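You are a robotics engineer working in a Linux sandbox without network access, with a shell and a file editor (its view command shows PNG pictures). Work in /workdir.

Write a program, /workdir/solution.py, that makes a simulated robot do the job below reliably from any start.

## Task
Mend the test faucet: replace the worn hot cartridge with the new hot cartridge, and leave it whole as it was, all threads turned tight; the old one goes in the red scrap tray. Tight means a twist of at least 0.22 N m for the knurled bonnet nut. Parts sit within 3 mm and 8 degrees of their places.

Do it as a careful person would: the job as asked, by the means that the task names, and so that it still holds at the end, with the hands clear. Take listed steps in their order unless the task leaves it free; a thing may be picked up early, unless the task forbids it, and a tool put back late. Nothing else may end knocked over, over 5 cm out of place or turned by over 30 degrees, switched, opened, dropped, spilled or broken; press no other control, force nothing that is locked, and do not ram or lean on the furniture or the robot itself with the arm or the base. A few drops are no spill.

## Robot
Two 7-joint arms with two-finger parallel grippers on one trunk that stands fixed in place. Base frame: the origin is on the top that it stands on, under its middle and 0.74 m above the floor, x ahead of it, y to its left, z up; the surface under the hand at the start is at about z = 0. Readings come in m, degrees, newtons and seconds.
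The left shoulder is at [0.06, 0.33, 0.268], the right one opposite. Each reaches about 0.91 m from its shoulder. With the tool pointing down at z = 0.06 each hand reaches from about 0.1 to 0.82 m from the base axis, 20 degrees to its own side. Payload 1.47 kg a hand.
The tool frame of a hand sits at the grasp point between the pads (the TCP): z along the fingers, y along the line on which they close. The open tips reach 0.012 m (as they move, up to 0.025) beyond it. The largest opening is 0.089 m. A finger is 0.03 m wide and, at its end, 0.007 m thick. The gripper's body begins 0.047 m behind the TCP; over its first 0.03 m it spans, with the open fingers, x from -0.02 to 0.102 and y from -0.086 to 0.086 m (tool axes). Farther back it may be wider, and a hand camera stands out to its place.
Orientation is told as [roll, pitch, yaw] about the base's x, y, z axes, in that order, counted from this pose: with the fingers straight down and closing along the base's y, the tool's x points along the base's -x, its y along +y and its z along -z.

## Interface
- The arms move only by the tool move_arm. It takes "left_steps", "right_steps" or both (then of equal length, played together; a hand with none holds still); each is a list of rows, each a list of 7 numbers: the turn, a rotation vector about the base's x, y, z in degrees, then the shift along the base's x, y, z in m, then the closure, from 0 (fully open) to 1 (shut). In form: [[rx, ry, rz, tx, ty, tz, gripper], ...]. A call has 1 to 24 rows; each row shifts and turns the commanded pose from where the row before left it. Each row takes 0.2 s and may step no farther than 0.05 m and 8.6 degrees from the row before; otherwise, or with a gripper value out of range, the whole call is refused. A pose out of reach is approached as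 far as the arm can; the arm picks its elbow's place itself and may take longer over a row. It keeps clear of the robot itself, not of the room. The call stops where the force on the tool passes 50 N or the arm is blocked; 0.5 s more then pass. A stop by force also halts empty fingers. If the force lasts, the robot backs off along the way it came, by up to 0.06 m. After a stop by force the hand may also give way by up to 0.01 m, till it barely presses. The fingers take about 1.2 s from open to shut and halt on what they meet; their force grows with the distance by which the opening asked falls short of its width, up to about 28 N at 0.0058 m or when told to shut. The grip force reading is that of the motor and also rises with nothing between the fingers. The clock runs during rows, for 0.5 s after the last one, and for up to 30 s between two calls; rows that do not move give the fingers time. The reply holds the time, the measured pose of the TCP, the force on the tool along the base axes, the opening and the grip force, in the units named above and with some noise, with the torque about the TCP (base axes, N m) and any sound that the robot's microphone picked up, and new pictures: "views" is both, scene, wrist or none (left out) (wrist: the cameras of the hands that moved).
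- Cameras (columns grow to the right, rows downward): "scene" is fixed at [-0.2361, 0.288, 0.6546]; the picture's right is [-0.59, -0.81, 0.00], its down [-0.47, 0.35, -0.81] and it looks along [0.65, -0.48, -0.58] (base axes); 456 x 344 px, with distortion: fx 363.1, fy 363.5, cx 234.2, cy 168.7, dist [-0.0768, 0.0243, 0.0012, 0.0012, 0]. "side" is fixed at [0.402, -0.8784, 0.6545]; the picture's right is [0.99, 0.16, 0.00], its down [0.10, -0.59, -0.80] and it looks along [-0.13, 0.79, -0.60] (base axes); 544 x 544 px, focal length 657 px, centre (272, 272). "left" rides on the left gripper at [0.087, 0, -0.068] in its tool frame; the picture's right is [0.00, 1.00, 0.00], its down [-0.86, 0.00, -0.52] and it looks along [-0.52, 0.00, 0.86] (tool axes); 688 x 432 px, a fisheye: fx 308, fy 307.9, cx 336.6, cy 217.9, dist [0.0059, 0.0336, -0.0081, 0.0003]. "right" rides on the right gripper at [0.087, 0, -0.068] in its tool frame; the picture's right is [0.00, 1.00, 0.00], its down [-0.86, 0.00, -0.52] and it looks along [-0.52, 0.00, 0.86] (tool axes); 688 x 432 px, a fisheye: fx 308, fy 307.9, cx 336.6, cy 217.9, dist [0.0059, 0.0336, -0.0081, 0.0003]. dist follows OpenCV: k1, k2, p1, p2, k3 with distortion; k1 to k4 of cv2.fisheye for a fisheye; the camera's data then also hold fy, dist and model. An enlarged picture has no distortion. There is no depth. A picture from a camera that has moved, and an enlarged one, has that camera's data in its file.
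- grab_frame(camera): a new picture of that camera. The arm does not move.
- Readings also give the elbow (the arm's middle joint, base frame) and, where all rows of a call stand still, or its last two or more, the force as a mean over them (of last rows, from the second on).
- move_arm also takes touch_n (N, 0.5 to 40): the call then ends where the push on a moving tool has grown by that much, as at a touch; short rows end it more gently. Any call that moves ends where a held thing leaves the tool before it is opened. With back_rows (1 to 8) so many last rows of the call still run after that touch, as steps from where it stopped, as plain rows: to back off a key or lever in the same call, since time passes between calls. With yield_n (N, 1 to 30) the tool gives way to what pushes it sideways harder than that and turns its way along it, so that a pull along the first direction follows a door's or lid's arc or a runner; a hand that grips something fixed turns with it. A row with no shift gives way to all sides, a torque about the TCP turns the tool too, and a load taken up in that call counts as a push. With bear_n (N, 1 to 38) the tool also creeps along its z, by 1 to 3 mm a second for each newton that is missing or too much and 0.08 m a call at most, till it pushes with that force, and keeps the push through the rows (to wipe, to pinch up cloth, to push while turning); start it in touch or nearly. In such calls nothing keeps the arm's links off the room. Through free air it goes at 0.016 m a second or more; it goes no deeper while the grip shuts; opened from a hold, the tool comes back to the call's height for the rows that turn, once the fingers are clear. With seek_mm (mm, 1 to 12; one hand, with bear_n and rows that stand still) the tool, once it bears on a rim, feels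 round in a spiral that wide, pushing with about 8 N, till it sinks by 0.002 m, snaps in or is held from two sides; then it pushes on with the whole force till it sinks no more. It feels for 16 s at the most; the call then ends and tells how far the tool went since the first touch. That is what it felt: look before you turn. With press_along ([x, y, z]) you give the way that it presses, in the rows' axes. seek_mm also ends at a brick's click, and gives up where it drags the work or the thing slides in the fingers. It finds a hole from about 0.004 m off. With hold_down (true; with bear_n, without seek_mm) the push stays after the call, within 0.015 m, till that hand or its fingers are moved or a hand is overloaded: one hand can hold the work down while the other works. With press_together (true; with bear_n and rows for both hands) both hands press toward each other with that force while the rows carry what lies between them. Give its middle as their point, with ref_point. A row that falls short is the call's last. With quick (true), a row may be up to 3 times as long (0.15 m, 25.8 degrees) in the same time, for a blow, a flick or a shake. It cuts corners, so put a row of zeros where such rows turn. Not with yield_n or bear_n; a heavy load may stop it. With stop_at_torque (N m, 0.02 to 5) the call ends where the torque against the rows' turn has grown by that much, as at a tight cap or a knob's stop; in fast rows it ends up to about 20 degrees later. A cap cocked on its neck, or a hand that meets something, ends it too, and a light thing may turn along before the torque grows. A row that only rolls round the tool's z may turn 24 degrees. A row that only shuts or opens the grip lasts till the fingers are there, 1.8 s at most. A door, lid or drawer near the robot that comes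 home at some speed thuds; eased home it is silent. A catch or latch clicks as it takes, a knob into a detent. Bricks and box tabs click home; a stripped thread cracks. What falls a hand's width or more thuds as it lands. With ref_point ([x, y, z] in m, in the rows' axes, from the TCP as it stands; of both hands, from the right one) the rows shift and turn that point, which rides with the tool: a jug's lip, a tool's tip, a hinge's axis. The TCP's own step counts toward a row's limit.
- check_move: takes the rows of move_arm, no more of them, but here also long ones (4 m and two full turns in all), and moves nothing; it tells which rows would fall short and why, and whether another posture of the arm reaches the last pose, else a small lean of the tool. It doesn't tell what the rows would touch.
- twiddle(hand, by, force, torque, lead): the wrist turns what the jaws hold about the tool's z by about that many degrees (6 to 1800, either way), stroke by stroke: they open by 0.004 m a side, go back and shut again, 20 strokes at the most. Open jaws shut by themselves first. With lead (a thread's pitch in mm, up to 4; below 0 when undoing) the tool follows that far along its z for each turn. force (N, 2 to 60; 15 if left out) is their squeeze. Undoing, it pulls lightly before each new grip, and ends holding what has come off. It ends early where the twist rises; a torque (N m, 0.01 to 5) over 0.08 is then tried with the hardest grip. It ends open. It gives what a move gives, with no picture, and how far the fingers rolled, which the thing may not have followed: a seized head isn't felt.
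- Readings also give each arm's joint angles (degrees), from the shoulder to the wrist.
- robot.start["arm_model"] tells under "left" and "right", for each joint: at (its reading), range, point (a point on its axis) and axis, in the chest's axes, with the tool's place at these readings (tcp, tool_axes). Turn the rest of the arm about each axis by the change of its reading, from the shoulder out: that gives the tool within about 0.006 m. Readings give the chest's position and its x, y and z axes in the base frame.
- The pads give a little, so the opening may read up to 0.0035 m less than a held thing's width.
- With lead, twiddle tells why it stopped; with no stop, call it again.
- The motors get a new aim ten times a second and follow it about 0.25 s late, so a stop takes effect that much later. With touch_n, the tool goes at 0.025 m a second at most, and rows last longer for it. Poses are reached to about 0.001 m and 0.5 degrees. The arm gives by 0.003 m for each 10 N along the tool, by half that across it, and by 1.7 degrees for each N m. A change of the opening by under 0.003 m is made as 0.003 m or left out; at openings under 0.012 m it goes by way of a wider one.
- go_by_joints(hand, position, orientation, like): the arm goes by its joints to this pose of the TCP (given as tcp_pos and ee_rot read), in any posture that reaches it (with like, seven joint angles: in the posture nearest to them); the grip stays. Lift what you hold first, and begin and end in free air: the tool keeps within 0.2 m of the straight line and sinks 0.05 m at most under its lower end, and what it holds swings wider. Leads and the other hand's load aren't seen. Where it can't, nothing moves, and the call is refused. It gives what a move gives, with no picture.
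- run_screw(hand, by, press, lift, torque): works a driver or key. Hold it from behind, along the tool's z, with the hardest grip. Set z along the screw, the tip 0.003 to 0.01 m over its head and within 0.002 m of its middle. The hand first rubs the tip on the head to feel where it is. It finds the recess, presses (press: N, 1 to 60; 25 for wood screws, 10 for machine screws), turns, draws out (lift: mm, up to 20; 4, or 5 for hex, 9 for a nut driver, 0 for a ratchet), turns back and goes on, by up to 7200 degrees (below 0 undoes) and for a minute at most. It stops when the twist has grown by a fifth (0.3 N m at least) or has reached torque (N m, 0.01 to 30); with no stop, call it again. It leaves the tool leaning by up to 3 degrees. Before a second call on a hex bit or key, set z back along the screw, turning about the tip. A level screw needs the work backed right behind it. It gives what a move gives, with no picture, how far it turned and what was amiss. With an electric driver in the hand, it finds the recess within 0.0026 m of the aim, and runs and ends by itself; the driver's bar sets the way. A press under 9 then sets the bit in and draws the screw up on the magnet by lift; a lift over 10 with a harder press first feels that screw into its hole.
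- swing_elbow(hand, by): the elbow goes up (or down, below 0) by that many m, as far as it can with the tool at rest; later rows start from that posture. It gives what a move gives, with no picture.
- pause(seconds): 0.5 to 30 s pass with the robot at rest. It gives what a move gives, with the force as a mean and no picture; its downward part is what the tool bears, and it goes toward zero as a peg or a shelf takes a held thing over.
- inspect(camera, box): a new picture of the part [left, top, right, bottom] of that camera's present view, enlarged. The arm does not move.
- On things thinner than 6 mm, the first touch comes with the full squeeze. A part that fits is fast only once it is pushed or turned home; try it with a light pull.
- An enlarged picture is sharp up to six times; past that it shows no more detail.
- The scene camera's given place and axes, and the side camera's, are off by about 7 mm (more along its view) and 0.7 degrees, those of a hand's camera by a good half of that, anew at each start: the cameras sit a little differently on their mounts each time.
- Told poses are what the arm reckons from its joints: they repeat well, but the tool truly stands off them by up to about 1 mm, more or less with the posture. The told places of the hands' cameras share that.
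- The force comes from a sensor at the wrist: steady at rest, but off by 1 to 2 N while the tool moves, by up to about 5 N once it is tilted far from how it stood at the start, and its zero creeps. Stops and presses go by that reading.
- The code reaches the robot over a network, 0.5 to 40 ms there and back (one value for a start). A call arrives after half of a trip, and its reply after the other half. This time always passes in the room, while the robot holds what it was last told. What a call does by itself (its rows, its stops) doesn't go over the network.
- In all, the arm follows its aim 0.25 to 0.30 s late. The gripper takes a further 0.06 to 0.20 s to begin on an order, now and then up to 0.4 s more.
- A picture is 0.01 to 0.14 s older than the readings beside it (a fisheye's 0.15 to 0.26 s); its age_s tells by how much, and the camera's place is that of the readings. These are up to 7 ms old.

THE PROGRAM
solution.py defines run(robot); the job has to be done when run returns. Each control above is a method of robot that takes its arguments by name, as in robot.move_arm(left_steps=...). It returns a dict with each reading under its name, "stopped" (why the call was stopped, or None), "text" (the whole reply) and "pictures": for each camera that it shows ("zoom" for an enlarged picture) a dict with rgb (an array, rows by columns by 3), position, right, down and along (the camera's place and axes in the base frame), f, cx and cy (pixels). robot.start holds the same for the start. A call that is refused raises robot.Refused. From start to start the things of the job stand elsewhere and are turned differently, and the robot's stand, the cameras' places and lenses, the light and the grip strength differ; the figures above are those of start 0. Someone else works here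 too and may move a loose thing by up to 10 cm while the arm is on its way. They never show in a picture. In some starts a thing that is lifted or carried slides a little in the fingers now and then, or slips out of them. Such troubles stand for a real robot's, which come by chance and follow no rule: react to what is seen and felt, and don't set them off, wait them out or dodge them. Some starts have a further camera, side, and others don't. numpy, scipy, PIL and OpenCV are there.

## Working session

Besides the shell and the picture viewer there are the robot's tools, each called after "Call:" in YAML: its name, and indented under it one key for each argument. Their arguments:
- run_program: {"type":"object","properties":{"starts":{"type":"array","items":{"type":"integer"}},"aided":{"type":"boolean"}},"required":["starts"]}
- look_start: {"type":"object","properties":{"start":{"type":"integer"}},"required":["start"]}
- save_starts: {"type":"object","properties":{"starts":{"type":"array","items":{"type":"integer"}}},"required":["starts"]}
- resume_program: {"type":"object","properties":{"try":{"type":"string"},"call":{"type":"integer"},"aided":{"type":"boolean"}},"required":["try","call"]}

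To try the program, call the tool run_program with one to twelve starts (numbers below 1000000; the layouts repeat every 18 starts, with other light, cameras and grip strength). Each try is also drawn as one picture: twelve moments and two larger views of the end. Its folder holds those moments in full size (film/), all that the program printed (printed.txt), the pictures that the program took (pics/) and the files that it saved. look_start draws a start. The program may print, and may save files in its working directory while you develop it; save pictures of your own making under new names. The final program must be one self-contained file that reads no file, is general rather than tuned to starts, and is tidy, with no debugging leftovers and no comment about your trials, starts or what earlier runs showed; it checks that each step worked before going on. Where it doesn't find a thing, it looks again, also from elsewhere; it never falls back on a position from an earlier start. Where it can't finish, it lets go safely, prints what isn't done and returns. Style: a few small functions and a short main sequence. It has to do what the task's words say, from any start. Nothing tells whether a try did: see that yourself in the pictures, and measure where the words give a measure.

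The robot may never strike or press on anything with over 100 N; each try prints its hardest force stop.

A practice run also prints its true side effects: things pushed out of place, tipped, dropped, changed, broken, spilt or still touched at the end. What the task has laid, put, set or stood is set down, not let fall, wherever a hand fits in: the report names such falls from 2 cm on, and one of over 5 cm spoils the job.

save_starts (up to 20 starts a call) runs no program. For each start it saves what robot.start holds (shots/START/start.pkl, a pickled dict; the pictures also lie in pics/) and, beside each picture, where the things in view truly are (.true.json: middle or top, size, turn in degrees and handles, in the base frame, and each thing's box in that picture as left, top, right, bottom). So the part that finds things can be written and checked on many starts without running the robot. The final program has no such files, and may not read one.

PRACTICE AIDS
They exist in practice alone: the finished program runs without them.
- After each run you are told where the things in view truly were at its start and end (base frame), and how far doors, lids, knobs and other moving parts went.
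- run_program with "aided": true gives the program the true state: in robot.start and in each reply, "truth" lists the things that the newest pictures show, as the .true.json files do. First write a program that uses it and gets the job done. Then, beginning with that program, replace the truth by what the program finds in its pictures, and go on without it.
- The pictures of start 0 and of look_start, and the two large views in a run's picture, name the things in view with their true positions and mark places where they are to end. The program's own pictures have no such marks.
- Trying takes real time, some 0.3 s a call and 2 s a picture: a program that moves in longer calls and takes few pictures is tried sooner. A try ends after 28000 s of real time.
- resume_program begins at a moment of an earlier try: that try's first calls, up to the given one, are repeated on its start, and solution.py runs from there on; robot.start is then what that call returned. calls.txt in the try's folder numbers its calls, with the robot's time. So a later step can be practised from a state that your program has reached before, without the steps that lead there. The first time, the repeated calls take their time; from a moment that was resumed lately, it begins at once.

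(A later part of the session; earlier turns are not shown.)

```bash
cd /workdir/dev; wc -l *.py *.sh; cat a_base.py
```

```text
   330 a_base.py
   277 b_see.py
   233 b_see_v1.py
   570 c_job.py
    50 cam.py
    10 data.py
    20 e1.py
   141 e10.py
    20 e2.py
    24 e3.py
    16 e4.py
    35 e5.py
    37 e6.py
    18 e7.py
    19 e8.py
    28 e9.py
     6 ed.py
    87 lib.py
    61 lib0.py
   263 m1.py
   255 m2.py
   137 mock.py
   161 p1.py
   198 p2.py
    38 rl.py
    11 t1.py
    20 t10.py
    11 t11.py
    17 t12.py
    28 t13.py
    22 t14.py
    18 t15.py
    11 t16.py
    40 t17.py
    27 t18.py
    14 t19.py
     7 t2.py
    15 t20.py
    16 t21.py
     8 t22.py
    26 t23.py
    13 t3.py
    20 t4.py
    26 t5.py
    20 t6.py
    40 t7.py
    15 t8.py
    15 t9.py
    21 z_dev.py
    13 build.sh
     6 mk.sh
     2 sh.sh
  3516 total
"""Mends the test faucet: strips the hot valve, scraps the worn cartridge, and rebuilds the valve round the new one.

A hand pose is (x, y, z, yaw, tilt), the tilt being about the level line on which the jaws close.
The faucet's frame stands under the hot valve, with u toward the cold valve and v toward the leaflet.
"""
import contextlib
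import itertools

import cv2
import numpy as np
from scipy.optimize import least_squares
from scipy.spatial import cKDTree
from scipy.spatial.transform import Rotation

UP = np.array([0.0, 0.0, 1.0])
OPEN = 0.089


class Trouble(Exception):
    """A step did not work."""


# ---------------------------------------------------------------- geometry

def wrap(angle, period=360.0):
    return (angle + period / 2) % period - period / 2


def heading(angle):
    angle = np.radians(angle)
    return np.stack([np.cos(angle), np.sin(angle), np.zeros_like(angle)], -1)


def bearing(vector):
    return np.degrees(np.arctan2(vector[..., 1], vector[..., 0]))


def length(vectors):
    return np.linalg.norm(vectors, axis=-1)


def unit(vectors):
    return vectors / (length(vectors)[..., None] + 1e-12)


def grid(*ranges):
    return np.stack(np.meshgrid(*ranges, indexing="ij"), -1).reshape(-1, len(ranges))


def pose(point, yaw, tilt=0.0):
    return np.array([*point, yaw, tilt], float)


def shifted(p, shift):
    return p + np.r_[shift, 0, 0]


def tool_axes(p):
    return Rotation.from_euler("yz", np.asarray(p)[..., [4, 3]], degrees=True).as_matrix() * [-1, 1, -1]


def backed(p, distance):
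    """The pose drawn back along the fingers."""
    return shifted(p, -distance * tool_axes(p)[:, 2])


def through(stops, step=0.025, turn=8.0):
    """Poses in short steps along straight lines through the stops."""
    path = [stops[0]]
    for a, b in zip(stops, stops[1:]):
        count = int(np.ceil(max(length((b - a)[:3]) / step, length((b - a)[3:]) / turn) - 1e-6))
        path += list(np.linspace(a, b, count + 1)[1:])


def rod_distance(points, a, b, radius):
    a, along = np.asarray(a), np.subtract(b, a)
    share = np.clip((points - a) @ along / (along @ along + 1e-12), 0, 1)
    return length(points - a - share[..., None] * along) - radius


def box_distance(points, middle, half):
    beyond = np.abs(points - middle) - half
    return length(np.maximum(beyond, 0)) + np.minimum(beyond.max(-1), 0)


class Frame:
    """An upright frame on the table."""

    def __init__(self, origin, yaw):
        self.origin, self.yaw = np.array([origin[0], origin[1], 0.0]), yaw
        self.axes = np.array([heading(yaw), heading(yaw + 90), UP])

    def world(self, points):
        return self.origin + np.asarray(points) @ self.axes

    def local(self, points):
        return (points - self.origin) @ self.axes.T


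# ---------------------------------------------------------------- the room and the arms

BOARD = ((0.1, 0.003, 0.0), (0.163, 0.053, 0.03))
TRAY = ((0.0, 0.0, 0.0), (0.06, 0.045, 0.022))
SPOUT = [(0.1, 0.012, 0.03), (0.1, 0.012, 0.11), (0.1, -0.005, 0.136), (0.1, -0.07, 0.149), (0.1, -0.096, 0.115)]
FAUCET_RODS = [((0.2, 0, 0), (0.2, 0, 0.095), 0.027), ((0.1, 0.012, 0), (0.1, 0.012, 0.035), 0.023),
               *[(a, b, 0.013) for a, b in zip(SPOUT, SPOUT[1:])]]
ROBOT_RODS = [((0, 0, 0), (0, 0, 0.06), 0.055), ((0.045, 0, 0.1), (-0.07, 0, 0.1), 0.035),
              ((-0.01, 0, 0.1), (-0.2, 0, 0.9), 0.03), *[((0.06, y, 0), (0.06, y, 0.3), 0.055) for y in (0.33, -0.33)]]
WALL = 0.42


class Room:
    """What is known to stand on the table."""

    def __init__(self):
        self.faucet = self.leaflet = self.tray = None
        self.rods = {}

    def on_board(self, points):
        return box_distance(self.faucet.local(points * [1, 1, 0]), *BOARD) < 0

    def in_tray(self, points):
        return box_distance(self.tray.local(points * [1, 1, 0]), *TRAY) < 0

    def floor(self, points):
        """The height of the surface under each point."""
        return 0.03 * self.on_board(points) + 0.004 * self.in_tray(points)

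    def distance(self, points, skip=()):
        """From each point to the nearest thing, the table and the things named in skip left out."""
        found = [rod_distance(points, *rod) for rod in ROBOT_RODS]
        found += [rod_distance(points, *rod) for name, rod in self.rods.items() if name not in skip]
        if self.faucet:
            local = self.faucet.local(points)
            found += [WALL - local[..., 1]] + [rod_distance(local, *rod) for rod in FAUCET_RODS]
            found += [box_distance(local, *BOARD)] * ("board" not in skip)
        if self.leaflet:
            u, v, z = np.moveaxis(self.leaflet.local(points), -1, 0)
            found.append(np.max([np.abs(u) - 0.21, z - 0.265, 0.5 * z - 0.866 * v, v - 0.195], 0))
        if self.tray and "tray" not in skip:
            found.append(box_distance(self.tray.local(points), *TRAY))
        return np.min(found, 0)


def tip_reach(width):
    return np.interp(width, [0, 0.02, 0.043, 0.055, 0.07, OPEN], [0.0247, 0.0253, 0.024, 0.0222, 0.0189, 0.0126])


def hand_balls(width):
    """The hand and its camera as balls (x, y, z, radius) in the tool frame."""
    y, z = width / 2, tip_reach(width)
    side = [(x, y + 0.004, z - 0.005, 0.005) for x in (-0.01, 0, 0.01)]
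    side += [(x, y + 0.007, z - back, 0.009) for x in (-0.007, 0.007) for back in (0.018, 0.033)]
    side += [(0, y + 0.016, z - 0.05, 0.014), (0, y + 0.03, z - 0.072, 0.014),
             (0, 0.028, -0.073, 0.027), (0, 0.015, -0.115, 0.042)]
    middle = [(0, 0, -0.073, 0.027), (0, 0, -0.165, 0.045), (0, 0, -0.22, 0.055), (0.092, 0, -0.078, 0.026),
              (0.06, 0, -0.105, 0.016), (-0.044, 0, -0.095, 0.024), (-0.044, 0, -0.12, 0.024)]
    return np.r_[side, np.multiply(side, [1, -1, 1, 1]), middle]


def over_table(p, width):
    """How high the lowest point of the hand is at this pose."""
    balls = hand_balls(width)
    return np.min(p[2] + balls[:, :3] @ tool_axes(p)[2] - balls[:, 3])


def kept_over(p, height, width):
    """The pose, raised as far as it takes to have all of the hand over this height."""
    return shifted(p, UP * max(0, height - over_table(p, width)))


class Arm:
    """One arm: its readings, its plain moves, and its ways round the things in the room."""

    def __init__(self, robot, side, room):
        self.robot, self.side, self.room = robot, side, room
        self.model = {name: np.array(value, float) for name, value in robot.start["arm_model"][side].items()}
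        self.chest = np.array(robot.start["chest position"])
        self.base = (self.chest + self.model["point"][0]) * [1, 1, 0]
        self.closure, self.load, self.heard = 0.0, np.zeros((0, 4)), []
        self.read(robot.start)
        self.aim = self.pose

    def read(self, reply):
        names = "joint angles", "width", "wrist_force", "ft_torque", "tcp_pos", "ee_rot"
        self.joints, self.width, self.force, self.torque, point, angles = (np.array(reply[f"{self.side}_{n}"]) for n in names)
        self.axes = Rotation.from_euler("xyz", angles, degrees=True).as_matrix() * [-1, 1, -1]
        yaw = bearing(self.axes[:, 1]) - 90
        self.pose = pose(point, yaw, np.degrees(np.arctan2(-self.axes[:, 2] @ heading(yaw), -self.axes[2, 2])))
        self.text = reply["text"]
        self.heard += [line for line in self.text.split("\n") if line.startswith("heard")]
        log(self, reply)  #DEV

    def rows(self, path):
        poses = np.r_[[self.aim], path]
        axes = tool_axes(poses)
        turns = Rotation.from_matrix(axes[1:] @ axes[:-1].transpose(0, 2, 1)).as_rotvec(degrees=True)
        return {self.side + "_steps": np.c_[turns, np.diff(poses[:, :3], axis=0), np.full(len(path), self.closure)].tolist()}

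    def play(self, path, **options):
        """Runs along the poses. True if a touch that the options ask for ended it; any other stop is trouble."""
        for first in range(0, len(path), 24):
            part = path[first:first + 24]
            reply = self.robot.move_arm(**self.rows(part), **options)
            self.read(reply)
            why = reply["stopped"] or ("out of reach" if "out of reach" in self.text else None)
            self.aim = self.pose if why or "bear_n" in options else part[-1]
            if why and ("was asked" in why or "torque" in why or "seek_mm" in options) and "left the tool" not in why:
                return True
            if why:
                raise Trouble(why)
        return False

    def move(self, goal, step=0.02, turn=8.0, **options):
        goal = pose(goal[:3], self.aim[3] + wrap(goal[3] - self.aim[3]), goal[4])
        return self.play(through([self.aim, goal], step, turn)[1:], **options)

    def rise(self, height, step=0.02, **options):
        return self.move(shifted(self.aim, UP * height), step, **options)

    def stay(self, rows=2, **options):
        return self.play(np.array([self.aim] * rows), **options)

    def jaws(self, width):
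        self.closure = 1 - min(width, OPEN) / OPEN
        self.stay()

    def chain(self, joints):
        """The tool's place and axes, and each joint's point and axis, at these joint angles."""
        model = self.model
        turns = Rotation.from_rotvec(model["axis"] * (joints - model["at"])[:, None], degrees=True).as_matrix()
        axes, shift, points, lines = np.eye(3), self.chest, [], []
        for point, line, turn in zip(model["point"], model["axis"], turns):
            points.append(axes @ point + shift)
            lines.append(axes @ line)
            axes = axes @ turn
            shift = points[-1] - axes @ point
        return axes @ model["tcp"] + shift, axes @ model["tool_axes"].T, np.array(points), np.array(lines)

    def follows(self, path):
        """Whether the arm can run the path with its joints off their limits, its elbow up and its forearm clear."""
        joints, links = self.joints, []
        low, high = (self.model["range"] + np.outer([8, 8, 95, 3, 8, 8, 12], [1, -1])).T
        low, high = np.minimum(low, joints - 1), np.maximum(high, joints + 1)
        for p, wanted in zip(path, tool_axes(path)):
            for _ in range(7):
                tcp, axes, points, lines = self.chain(joints)
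                miss = np.r_[p[:3] - tcp, 0.3 * Rotation.from_matrix(wanted @ axes.T).as_rotvec()]
                if length(miss) < 0.002:
                    break
                slope = np.c_[np.cross(lines, tcp - points), 0.3 * lines].T
                joints = joints + np.degrees(slope.T @ np.linalg.solve(slope @ slope.T + 1e-4 * np.eye(6), miss))
            if length(miss) >= 0.002 or (joints < low).any() or (joints > high).any():
                WHY['conv' if length(miss) >= 0.002 else 'j%s' % (np.nonzero((joints < low) | (joints > high))[0] + 1)] += 1  #DEV
                return False
            links.append(np.linspace(points[5], points[3], 4))
        links = np.array(links)
        spare = np.minimum(self.room.distance(links) - 0.06, links[..., 2] - [0.12, 0.18, 0.24, 0.36]).min(1)
        self.ends = joints  #DEV
        WHY['forearm'] += int(spare.min() < min(0, spare[0] - 0.005))  #DEV
        return spare.min() >= min(0, spare[0] - 0.005)

    def strain(self, p):
        """How awkward a pose is for the arm: the wrist too near, too far, back by the mast or wound up."""
        wrist = backed(p, 0.27)[:3]
        reach, twist = length((wrist - self.base)[:2]), abs(wrap(p[3] - bearing(wrist - self.base) - 180))
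        return 1000 * max(0, 0.28 - reach, reach - 0.62, 0.12 - wrist[0]) + max(0, twist + abs(p[4]) - 115)

    def allowed(self, path):
        """Whether the robot finds the path within reach and clear of its own body."""
        keep = np.unique(np.linspace(0, len(path) - 1, 24).round().astype(int))
        text = self.robot.check_move(**self.rows(path[keep]))["text"]
        if "short" in text: say('   check:', text[:200]); WHY['check'] += 1  #DEV
        return "short" not in text

    def clearance(self, path, skip=(), width=None):
        """For each pose, the gap between the hand with its load and the things in the room."""
        balls = np.r_[hand_balls(width or self.width), self.load]
        points = path[:, None, :3] + balls[:, :3] @ tool_axes(path).transpose(0, 2, 1)
        return (self.room.distance(points, skip) - balls[:, 3]).min(1)

    def crossings(self, goal):
        """Clear ways to a pose, the lowest first: up, across (straight or round the arm's base) and down."""
        start, top = self.aim, max(self.aim[2], goal[2])
        turn = wrap(goal[3] - start[3])
        spokes = np.array([start[:3], goal[:3]]) - self.base
        first, last = bearing(spokes)
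        bow = self.base + heading(first + wrap(last - first) / 2) * max(*length(spokes[:, :2]), 0.3)
        heights = [top] + [h for h in (0.12, 0.16, 0.2, 0.24, 0.3, 0.36) if h > top + 0.01]
        for height, spin, bowed in itertools.product(heights, (turn, turn - np.copysign(360, turn)), (0, 1)):
            a, b = pose([*start[:2], height], *start[3:]), pose([*goal[:2], height], start[3] + spin, goal[4])
            path = through([start, a, *[pose([*bow[:2], height], *(a + b)[3:] / 2)] * bowed, b, pose(goal[:3], *b[3:])])
            gaps = self.clearance(path)
            needed = [gaps[end] - 0.002 + 0.15 * length(path[:, :3] - path[end, :3]) for end in (0, -1)]
            if (gaps >= np.minimum(0.02, np.minimum(*needed))).all() and min(over_table(p, self.width) for p in path) > 0.005:
                yield path

    def route(self, options, skip=(), width=None):
        """Options are (cost, poses). Goes to the first pose of the best one that can be run to its end; returns its poses."""
        WHY.clear(); began = time.time()  #DEV
        if 25 < abs(self.joints[2]) < 90:
            self.read(self.robot.swing_elbow(hand=self.side, by=0.3))
        gaps = [self.clearance(through(stops), skip, width).min() for _, stops in options]
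        ranked = [(cost + 4000 * max(0, 0.015 - gap) + max(map(self.strain, stops)) + 0.1 * abs(wrap(stops[0][3] - self.aim[3])), stops)
                  for (cost, stops), gap in zip(options, gaps) if gap > 0.001]
        WHY['ranked'] = len(ranked)  #DEV
        for _, stops in sorted(ranked, key=lambda option: option[0])[:60]:
            for path in itertools.islice(self.crossings(stops[0]), 10):
                stops = np.add(stops, [0, 0, 0, path[-1, 3] - stops[0][3], 0])
                whole = np.r_[path, through(stops)]
                if self.follows(whole) and self.allowed(whole):
                    say('   route', len(path), 'top %.2f' % path[:, 2].max(), 'plan %.1fs' % (time.time() - began), stops[-1].round(3).tolist(), 'cost %.0f' % _, self.ends.round().tolist())  #DEV
                    self.play(path[1:])
                    return stops
        say('   no way', dict(WHY), self.aim, self.joints)  #DEV
        return None

    def travel(self, options, skip=(), width=None):
        """Takes a route; if there is none from here, works up toward the open air over the valve and tries from there."""
        hub = self.room.faucet.origin + 0.3 * UP
        for _ in range(4):
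            stops = self.route(options, skip, width)
            if stops is not None:
                return stops
            places = [hub, *(self.aim[:3] + grid([-0.07, 0, 0.07], [-0.07, 0, 0.07], [0, 0.07]))]
            ways = [(3000 * length(place - hub), [pose(place, self.aim[3] + turn)]) for place in places for turn in (0, -90, 90, 180)]
            if length(self.aim[:3] - hub) < 0.02 or self.route(ways) is None:
                break
        raise Trouble("the arm has no clear way there")
```

```bash
cd /workdir/dev; cat b_see.py
```

```text
# ---------------------------------------------------------------- pictures

class View:
    """A picture with its camera, set right by the mount's error (a shift and a turn in the camera's axes)."""

    def __init__(self, picture, mount=np.zeros(6)):
        self.picture, self.fields, self.window = picture, {}, lambda points: True
        self.tones = np.log(picture["rgb"].astype(np.float32) + 20)
        self.fisheye, self.focus = picture.get("model") == "fisheye", picture["f"]
        self.remount(mount)

    def remount(self, mount):
        told = np.array([self.picture[name] for name in ("right", "down", "along")])
        self.axes, self.eye = Rotation.from_rotvec(mount[3:]).as_matrix() @ told, self.picture["position"] + mount[:3] @ told
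        return self

    def project(self, points):
        x, y, depth = np.moveaxis(np.float32(points - self.eye) @ np.float32(self.axes.T), -1, 0)
        off = np.hypot(x, y) + 1e-9
        bent = np.arctan2(off, depth) if self.fisheye else off / np.maximum(depth, 1e-3)
        terms = np.float32([1, *self.picture.get("dist", [])][:5 if self.fisheye else 3])
        scale = self.focus * bent / off * np.polyval(terms[::-1], np.minimum(bent * bent, 2))
        return np.stack([self.picture["cx"] - 0.5 + scale * x, self.picture["cy"] - 0.5 + scale * y], -1)

    def sample(self, image, pixels):
        """The values of an image of the picture's size at these pixels; zero outside it."""
        rows = np.resize(np.float32(pixels), (pixels.size // 2048 + 1, 1024, 2))
        values = cv2.remap(image, rows, None, cv2.INTER_LINEAR).reshape(rows.size // 2, -1)
        return values[:pixels.size // 2].reshape(*pixels.shape[:-1], -1)

    def shows(self, points, margin=5):
        pixels = self.project(points)
        return ((pixels > margin) & (pixels < np.subtract(self.tones.shape[1::-1], margin))).all(-1)

    def tint(self, points, colour):
        """By how much one of red, green and blue outweighs the others at the points."""
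        tones = self.sample(self.tones, self.project(points))
        return 1.5 * tones[..., colour] - 0.5 * tones.sum(-1)

    def edges(self, blur):
        """At each pixel the doubled angle of the edge there, as a vector that is about 1 long on any clear edge."""
        if not self.fields:
            image = cv2.GaussianBlur(self.tones, (0, 0), 0.7 if self.fisheye else 1.2)
            field = np.square(cv2.Sobel(image, -1, 1, 0) + 1j * cv2.Sobel(image, -1, 0, 1)).sum(-1)
            size = np.sqrt(np.abs(field)) + 1e-3
            ridge = cv2.morphologyEx(size, cv2.MORPH_TOPHAT, np.ones((13, 13)))
            field *= (ridge / size) ** 2 / (cv2.dilate(size, np.ones((3, 3))) ** 2 + 8 * np.median(size) ** 2)
            self.fields[0] = np.float32(np.dstack([field.real, field.imag]))
        if blur not in self.fields:
            self.fields = {0: self.fields[0], blur: cv2.GaussianBlur(self.fields[0], (0, 0), blur) * float(np.hypot(1, blur / 1.3))}
        return self.fields[blur]

    def match(self, points, tangents, shown, slack):
        """For each set of points, how well edges through them lie on those of the picture, give or take slack metres."""
        blur = slack * self.focus / np.median(length(points[:, 0] - self.eye))
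        pixels = self.project(points)
        x, y = np.moveaxis(self.project(points + 0.001 * tangents) - pixels, -1, 0)
        field = self.sample(self.edges(2 ** (round(2 * np.log2(blur)) / 2) if blur > 0.6 else 0), pixels)
        agree = (field[..., 0] * (y * y - x * x) - field[..., 1] * 2 * x * y) / (x * x + y * y + 1e-9)
        shown = shown & self.window(points)
        return (np.clip(agree, -1, 1) * shown).sum(-1) / np.maximum(shown.sum(-1), 0.45 * np.shape(shown)[-1])


CAMERA = np.array([0.087, 0, -0.068])


class Eye:
    """The camera on a hand."""

    def __init__(self, arm):
        self.arm, self.mount = arm, np.zeros(6)
        self.first, self.place, self.axes = View(arm.robot.start["pictures"][arm.side]), arm.pose[:3], arm.axes

    def wide(self):
        self.arm.stay()
        return View(keep(self.arm, self.arm.robot.grab_frame(camera=self.arm.side))["pictures"][self.arm.side], self.mount)

    def close(self, point, radius=0.045):
        """An enlarged view of the ball round the point."""
        arm, first = self.arm, self.first.remount(self.mount)
        arm.stay()
        point = self.place + self.axes @ arm.axes.T @ (point - arm.pose[:3])
        half, size = first.focus * radius / length(point - first.eye), np.array(first.tones.shape[1::-1])
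        pixel = np.clip(first.project(point), 20, size - 20)
        box = np.r_[np.maximum(pixel - half, 0), np.minimum(pixel + half, size)].round().astype(int).tolist()
        return View(keep(arm, arm.robot.inspect(camera=arm.side, box=box))["pictures"]["zoom"], self.mount)


def climb(score, spread, slack, rounds=14):
    """The numbers near zero that score best, and their score; score takes many sets of them and a shrinking slack."""
    random, middle, scatter = np.random.default_rng(0), np.zeros(len(spread)), np.eye(len(spread))
    for now in np.geomspace(*slack, rounds):
        tries = random.multivariate_normal(middle, scatter, 150)
        best = tries[np.argsort(-score(tries * spread, now))[:12]]
        middle, scatter = best.mean(0), 0.25 * scatter + 0.45 * (best - middle).T @ (best - middle) / len(best)
    return middle * spread, score(middle[None] * spread, slack[1])[0]


def square_to(axis):
    """Two unit vectors square to the axis and to each other."""
    return np.linalg.svd([axis])[2][1:]


def peaks(points, scores, apart, count):
    """The indices of the best points that lie apart from each other."""
    scores, found = scores.copy(), []
    while len(found) < count and (scores > 0).any():
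        found.append(np.argmax(scores))
        scores[length(points - points[found[-1]]) < apart] = 0
    return found


def faucet_guesses(view):
    """Faucet frames, each with its merit, from pairs of a red and a blue cap at the knobs' height and distance."""
    xs, ys = np.arange(-0.1, 0.9, 0.002), np.arange(-0.7, 0.7, 0.002)
    points, reach = grid(xs, ys, [0.108]), length(grid(*[np.arange(-9, 10) * 0.002] * 2)).reshape(19, 19)
    cap, ring = reach < 0.008, (reach > 0.012) & (reach < 0.018)
    spots = []
    for colour in (0, 2):
        tint = view.tint(points, colour).reshape(len(xs), len(ys))
        merit = (cv2.filter2D(tint, -1, cap / cap.sum()) - cv2.dilate(tint, np.uint8(ring))).ravel() * view.shows(points)
        spots.append([(merit[i], points[i]) for i in peaks(points, merit, 0.02, 6)])
    return [(min(red, blue), Frame(hot, bearing(cold - hot))) for (red, hot), (blue, cold) in itertools.product(*spots)
            if abs(length(cold - hot) - 0.2) < 0.015]


def change(before, after, points):
    """How much the colour at the points differs between two rounds of views from the same poses."""
    found = []
    for pair in zip(before, after):
        old, new = (view.sample(cv2.GaussianBlur(view.tones, (0, 0), 1.5), view.project(points)) for view in pair)
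        shown = pair[0].shows(points) & pair[1].shows(points)
        found.append(length(new - old - np.median((new - old)[shown], 0)) * shown)
    return np.sort(found, 0)[-2]


def find_tray(views):
    """The frame of the red tray, from the view that shows it most nearly at its size; None if none does."""
    xs, ys = np.arange(-0.2, 1.0, 0.003), np.arange(-0.9, 0.9, 0.003)
    points, found = grid(xs, ys, [0.018]), []
    for view in views:
        tint = view.tint(points, 0)
        red = np.uint8(tint > np.median(tint[view.shows(points)]) + 0.5).reshape(len(xs), len(ys))
        red = cv2.morphologyEx(red, cv2.MORPH_OPEN, np.ones((5, 5)))
        for i in peaks(points, cv2.blur(np.float32(red), (25, 25)).ravel() - 0.5, 0.12, 3):
            middle, (a, b), yaw = cv2.minAreaRect(np.float32(points[(red.ravel() > 0) & (length(points - points[i]) < 0.1), :2]))
            found.append((np.hypot(max(a, b) - 0.12, min(a, b) - 0.09), Frame(middle, yaw if a > b else yaw + 90)))
    miss, tray = min(found, key=lambda entry: entry[0], default=(1, None))
    return tray if miss < 0.025 else None


def find_leaflet(views, faucet):
    """The frame of the leaflet behind the faucet, from its lower edge and its leaning sides."""
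    edge = np.linspace(0.05, 0.95, 14)[:, None]
    side, foot = np.array([0, 0.153, 0.265]), np.array([0.42, 0, 0])
    points = np.r_[edge * side - foot / 2, edge * side + foot / 2, (edge - 0.5) * foot]
    tangents = unit(np.repeat([side, side, foot], len(edge), 0))
    origins, found = faucet.world(grid(np.arange(-0.15, 0.4, 0.006), np.arange(0.06, 0.3, 0.006), [0])), []
    for yaw in faucet.yaw + np.arange(-24, 25, 2):
        axes = Frame(faucet.origin, yaw).axes
        scores = sum(view.match(origins[:, None] + points @ axes, tangents @ axes, np.ones(len(points), bool), 0.003) for view in views)
        found.append((scores.max(), Frame(origins[scores.argmax()], yaw)))
    return max(found, key=lambda entry: entry[0])[1]


def clutter(views, points):
    """How full of edges the pictures are at the points: the least of the views that show each, 1 where none does."""
    seen = [np.where(view.shows(points, 15), view.sample(cv2.GaussianBlur(length(view.edges(0)), (0, 0), 6), view.project(points))[:, 0], 1)
            for view in views]
    return np.min(seen, 0)


# ---------------------------------------------------------------- the parts

class Shape:
    """A round part, in mm. Rims: (radius, height, slopes of the faces that meet there). Walls: (radius, from, to).

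    Marks are the lines that show its spin, which repeat after period degrees.
    """

    def __init__(self, height, radius, rims, walls, marks=(), period=15):
        self.height, self.radius, self.rims, self.walls = height / 1000, radius / 1000, rims, walls
        self.marks, self.period = marks, period

    def rise(self, axis, way=UP):
        """How high the part's middle is over what it rests on, or how far the part reaches another way."""
        return self.height / 2 * abs(axis @ way) + self.radius * length(np.cross(axis, way))

    def outline(self, middles, axes, eye, gap):
        """Points, gap mm apart, on the edges of the part at each place; their tangents; which of them the eye sees."""
        rims = [(*rim, turn) for rim in self.rims for turn in np.linspace(0, 2 * np.pi, int(6.3 * rim[0] / gap) + 4)[1:]]
        walls = [(r, z, 0, 0, side) for r, low, high in self.walls for z in np.arange(low + gap / 4, high, gap) for side in (-1, 1)]
        r, z, *slopes, turn = np.array(rims + walls).T
        r, z, wall = r / 1000, z / 1000 - self.height / 2, np.arange(len(r)) >= len(rims)
        above = ((eye - middles) * axes).sum(-1)[:, None]
        aside = eye - middles - above * axes
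        far, frames = length(aside)[:, None], np.stack([unit(aside), np.cross(axes, unit(aside)), axes], 1)
        turn = np.where(wall, turn * np.arccos(np.minimum(r / (far + 1e-9), 1)), turn)
        cos, sin, zero = np.cos(turn), np.sin(turn), np.zeros_like(turn)
        facing = [np.cos(slope) * (far * cos - r) + np.sin(slope) * (above - z) > 0 for slope in np.radians(slopes)]
        points = middles[:, None] + np.stack([r * cos, r * sin, z + zero], -1) @ frames
        tangents = np.where(wall[:, None], UP, np.stack([-sin, cos, zero], -1)) @ frames
        return points, tangents, np.where(wall, far > 0.4 * np.abs(above), facing[0] | facing[1])

    def scores(self, views, middles, axes, slack):
        axes = np.broadcast_to(axes, middles.shape)
        return np.array([view.match(*self.outline(middles, axes, view.eye, 2 + 2000 * slack), slack) for view in views])

    def fit(self, views, middle, axis, shifts, tilts=(), slack=(0.0015, 0.0002), rounds=14):
        """Moves the part by any mix of the shifts, and its axis by the tilts, to fit the views: middle, axis and score."""
        moves = np.array([[*shift, 0, 0, 0] for shift in shifts] + [[0, 0, 0, *tilt] for tilt in tilts])
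        placed = lambda mixes: (middle + mixes @ moves[:, :3], unit(axis + mixes @ moves[:, 3:]))
        mix, score = climb(lambda mixes, now: self.scores(views, *placed(mixes), now).mean(0), np.ones(len(moves)), slack, rounds)
        return *placed(mix), score

    def search(self, views, middles, axes, pitch, moves, loose=False):
        """The best fit that starts from any of these places, which lie pitch apart. It may move, and if loose also tilt."""
        axes = np.broadcast_to(axes, middles.shape)
        scores = np.concatenate([self.scores(views, middles[i:i + 2000], axes[i:i + 2000], pitch / 2).mean(0) for i in range(0, len(axes), 2000)])
        fits = [self.fit(views, middles[i], axes[i], pitch / 2 * moves, 0.1 * square_to(axes[i]) if loose else (), (pitch / 2, 0.0003), 8)
                for i in peaks(np.c_[middles, 0.02 * axes], scores + 1, 2.7 * pitch, 10 if loose else 3)]
        return max(fits, key=lambda fit: fit[2])

    def spin(self, views, middle, axis, guess):
        """The part's own x axis: of the directions that fit its marks, the one nearest to the guess."""
        turns = np.arange(-self.period / 2, self.period / 2, 0.5) if self.marks else np.zeros(1)
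        xs = Rotation.from_rotvec(np.outer(turns, axis), degrees=True).apply(unit(np.cross(np.cross(axis, guess), axis) + 1e-6))
        if not self.marks:
            return xs[0]
        frames = np.stack([xs, np.cross(axis, xs), np.broadcast_to(axis, xs.shape)], 1)
        starts, ends = (np.concatenate([line[part] for line in self.marks]) for part in (slice(-1), slice(1, None)))
        points, tangents = middle + ((starts + ends) / 2000 - UP * self.height / 2) @ frames, unit(ends - starts) @ frames
        normals = (unit(starts * [1, 1, 0]) + 0.6 * UP * (starts[:, 2:] > 20)) @ frames
        return xs[np.argmax(sum(view.match(points, tangents, normals @ unit(view.eye - middle) > -0.3, 0.0002) for view in views))]


AROUND = np.arange(0, 361, 2.5)
FLUTES = [heading(AROUND) * (22.9 - 1.2 * heading(8 * AROUND)[:, :1]) + UP * z for z in (5, 21.3)]
LUGS = [np.linspace(a, b, 7) * [side, end, 1] for side in (-1, 1) for end in (-1, 1) for a, b in (
    ((2, 9.5, 22.6), (2, 13.5, 22.6)), ((2, 13.5, 22.6), (2, 13.5, 17)), ((2, 13.5, 22.6), (0, 13.5, 22.6)), ((2, 13.5, 17), (0, 13.5, 17)))]
KNOB = Shape(31, 23, [(9, 30.5, 90, 90), (11, 30.3, 90, 90), (20.1, 27.3, 90, 30), (17.8, 0, -90, -90), (6.3, 0, -90, -90)],
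             [(23, 6, 22)], FLUTES, 45)
SLEEVE = Shape(35, 24, [(7.4, 35, 90, 90), (21.1, 35, 90, 20), (23.1, 29, 20, 0), (23.1, 4.7, 0, 0), (25, 2.7, 45, 0),
                        (25, -0.4, 0, -90), (21.5, -0.4, -90, -90)], [(23.2, 6, 29)])
NUT = Shape(17, 19.5, [(6.8, 17, 90, 90), (18.7, 17, 90, 0), (19.2, -1.5, 0, -90), (16.9, -1.5, -90, -90)], [(19.5, 0, 16)])
CARTRIDGE = Shape(56, 10, [(3.4, 56, 90, 90), (6, 41.5, 90, 0), (9.7, 22.6, 90, 0), *[(9.6, z, 0, 0) for z in (14, 9, 6.6, 4)],
                           (8.5, 0, -45, -90)], [(9.7, 2, 22), (6, 24, 41), (4.3, 42, 55)], LUGS, 180)
KNOBS = np.array([[0, 0, 0.0925], [0.2, 0, 0.0925]])


def calibrate(views, faucet):
    """The error of the camera's mount and the faucet's frame, from the two knobs as these views show them."""
    sights = []
    for view, (k, knob) in itertools.product(views, enumerate(faucet.world(KNOBS))):
        if view.shows(knob, 30):
            ray = unit(knob - view.eye)
            across = unit(np.cross(ray, view.axes[1]))
            frame = np.array([across, np.cross(ray, across), ray])
            middle, _, score = KNOB.fit([view], knob, UP, frame * [[0.004], [0.004], [0.006]], slack=(0.003, 0.0002))
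            weights = 1 / np.array([0.0003, 0.0003, 0.01 if view.fisheye else 0.0005])
            sights += [(view, k, view.axes @ (middle - view.eye), weights[:, None] * frame @ view.axes.T)] * int(score > 0.3)
    if len(sights) < 4 or len({k for _, k, _, _ in sights}) < 2:
        raise Trouble("the knobs do not show")

    def misses(x):
        knobs = Frame(x[6:8], x[8]).world(KNOBS)
        errors = [weights @ (view.remount(x[:6]).axes @ (knobs[k] - view.eye) - seen) for view, k, seen, weights in sights]
        return np.r_[np.ravel(errors), x[:6] / [0.003, 0.003, 0.007, 0.004, 0.004, 0.004]]

    r = least_squares(misses, [0, 0, 0, 0, 0, 0, *faucet.origin[:2], faucet.yaw], loss="soft_l1")
    x = r.x
    say('cal', len(sights), 'rms %.2f' % np.sqrt(np.mean(r.fun ** 2)), (x[:3] * 1000).round(1), np.degrees(x[3:6]).round(2))  #DEV
    for view in views:
        view.remount(x[:6])
    return x[:6], Frame(x[6:8], x[8])
```

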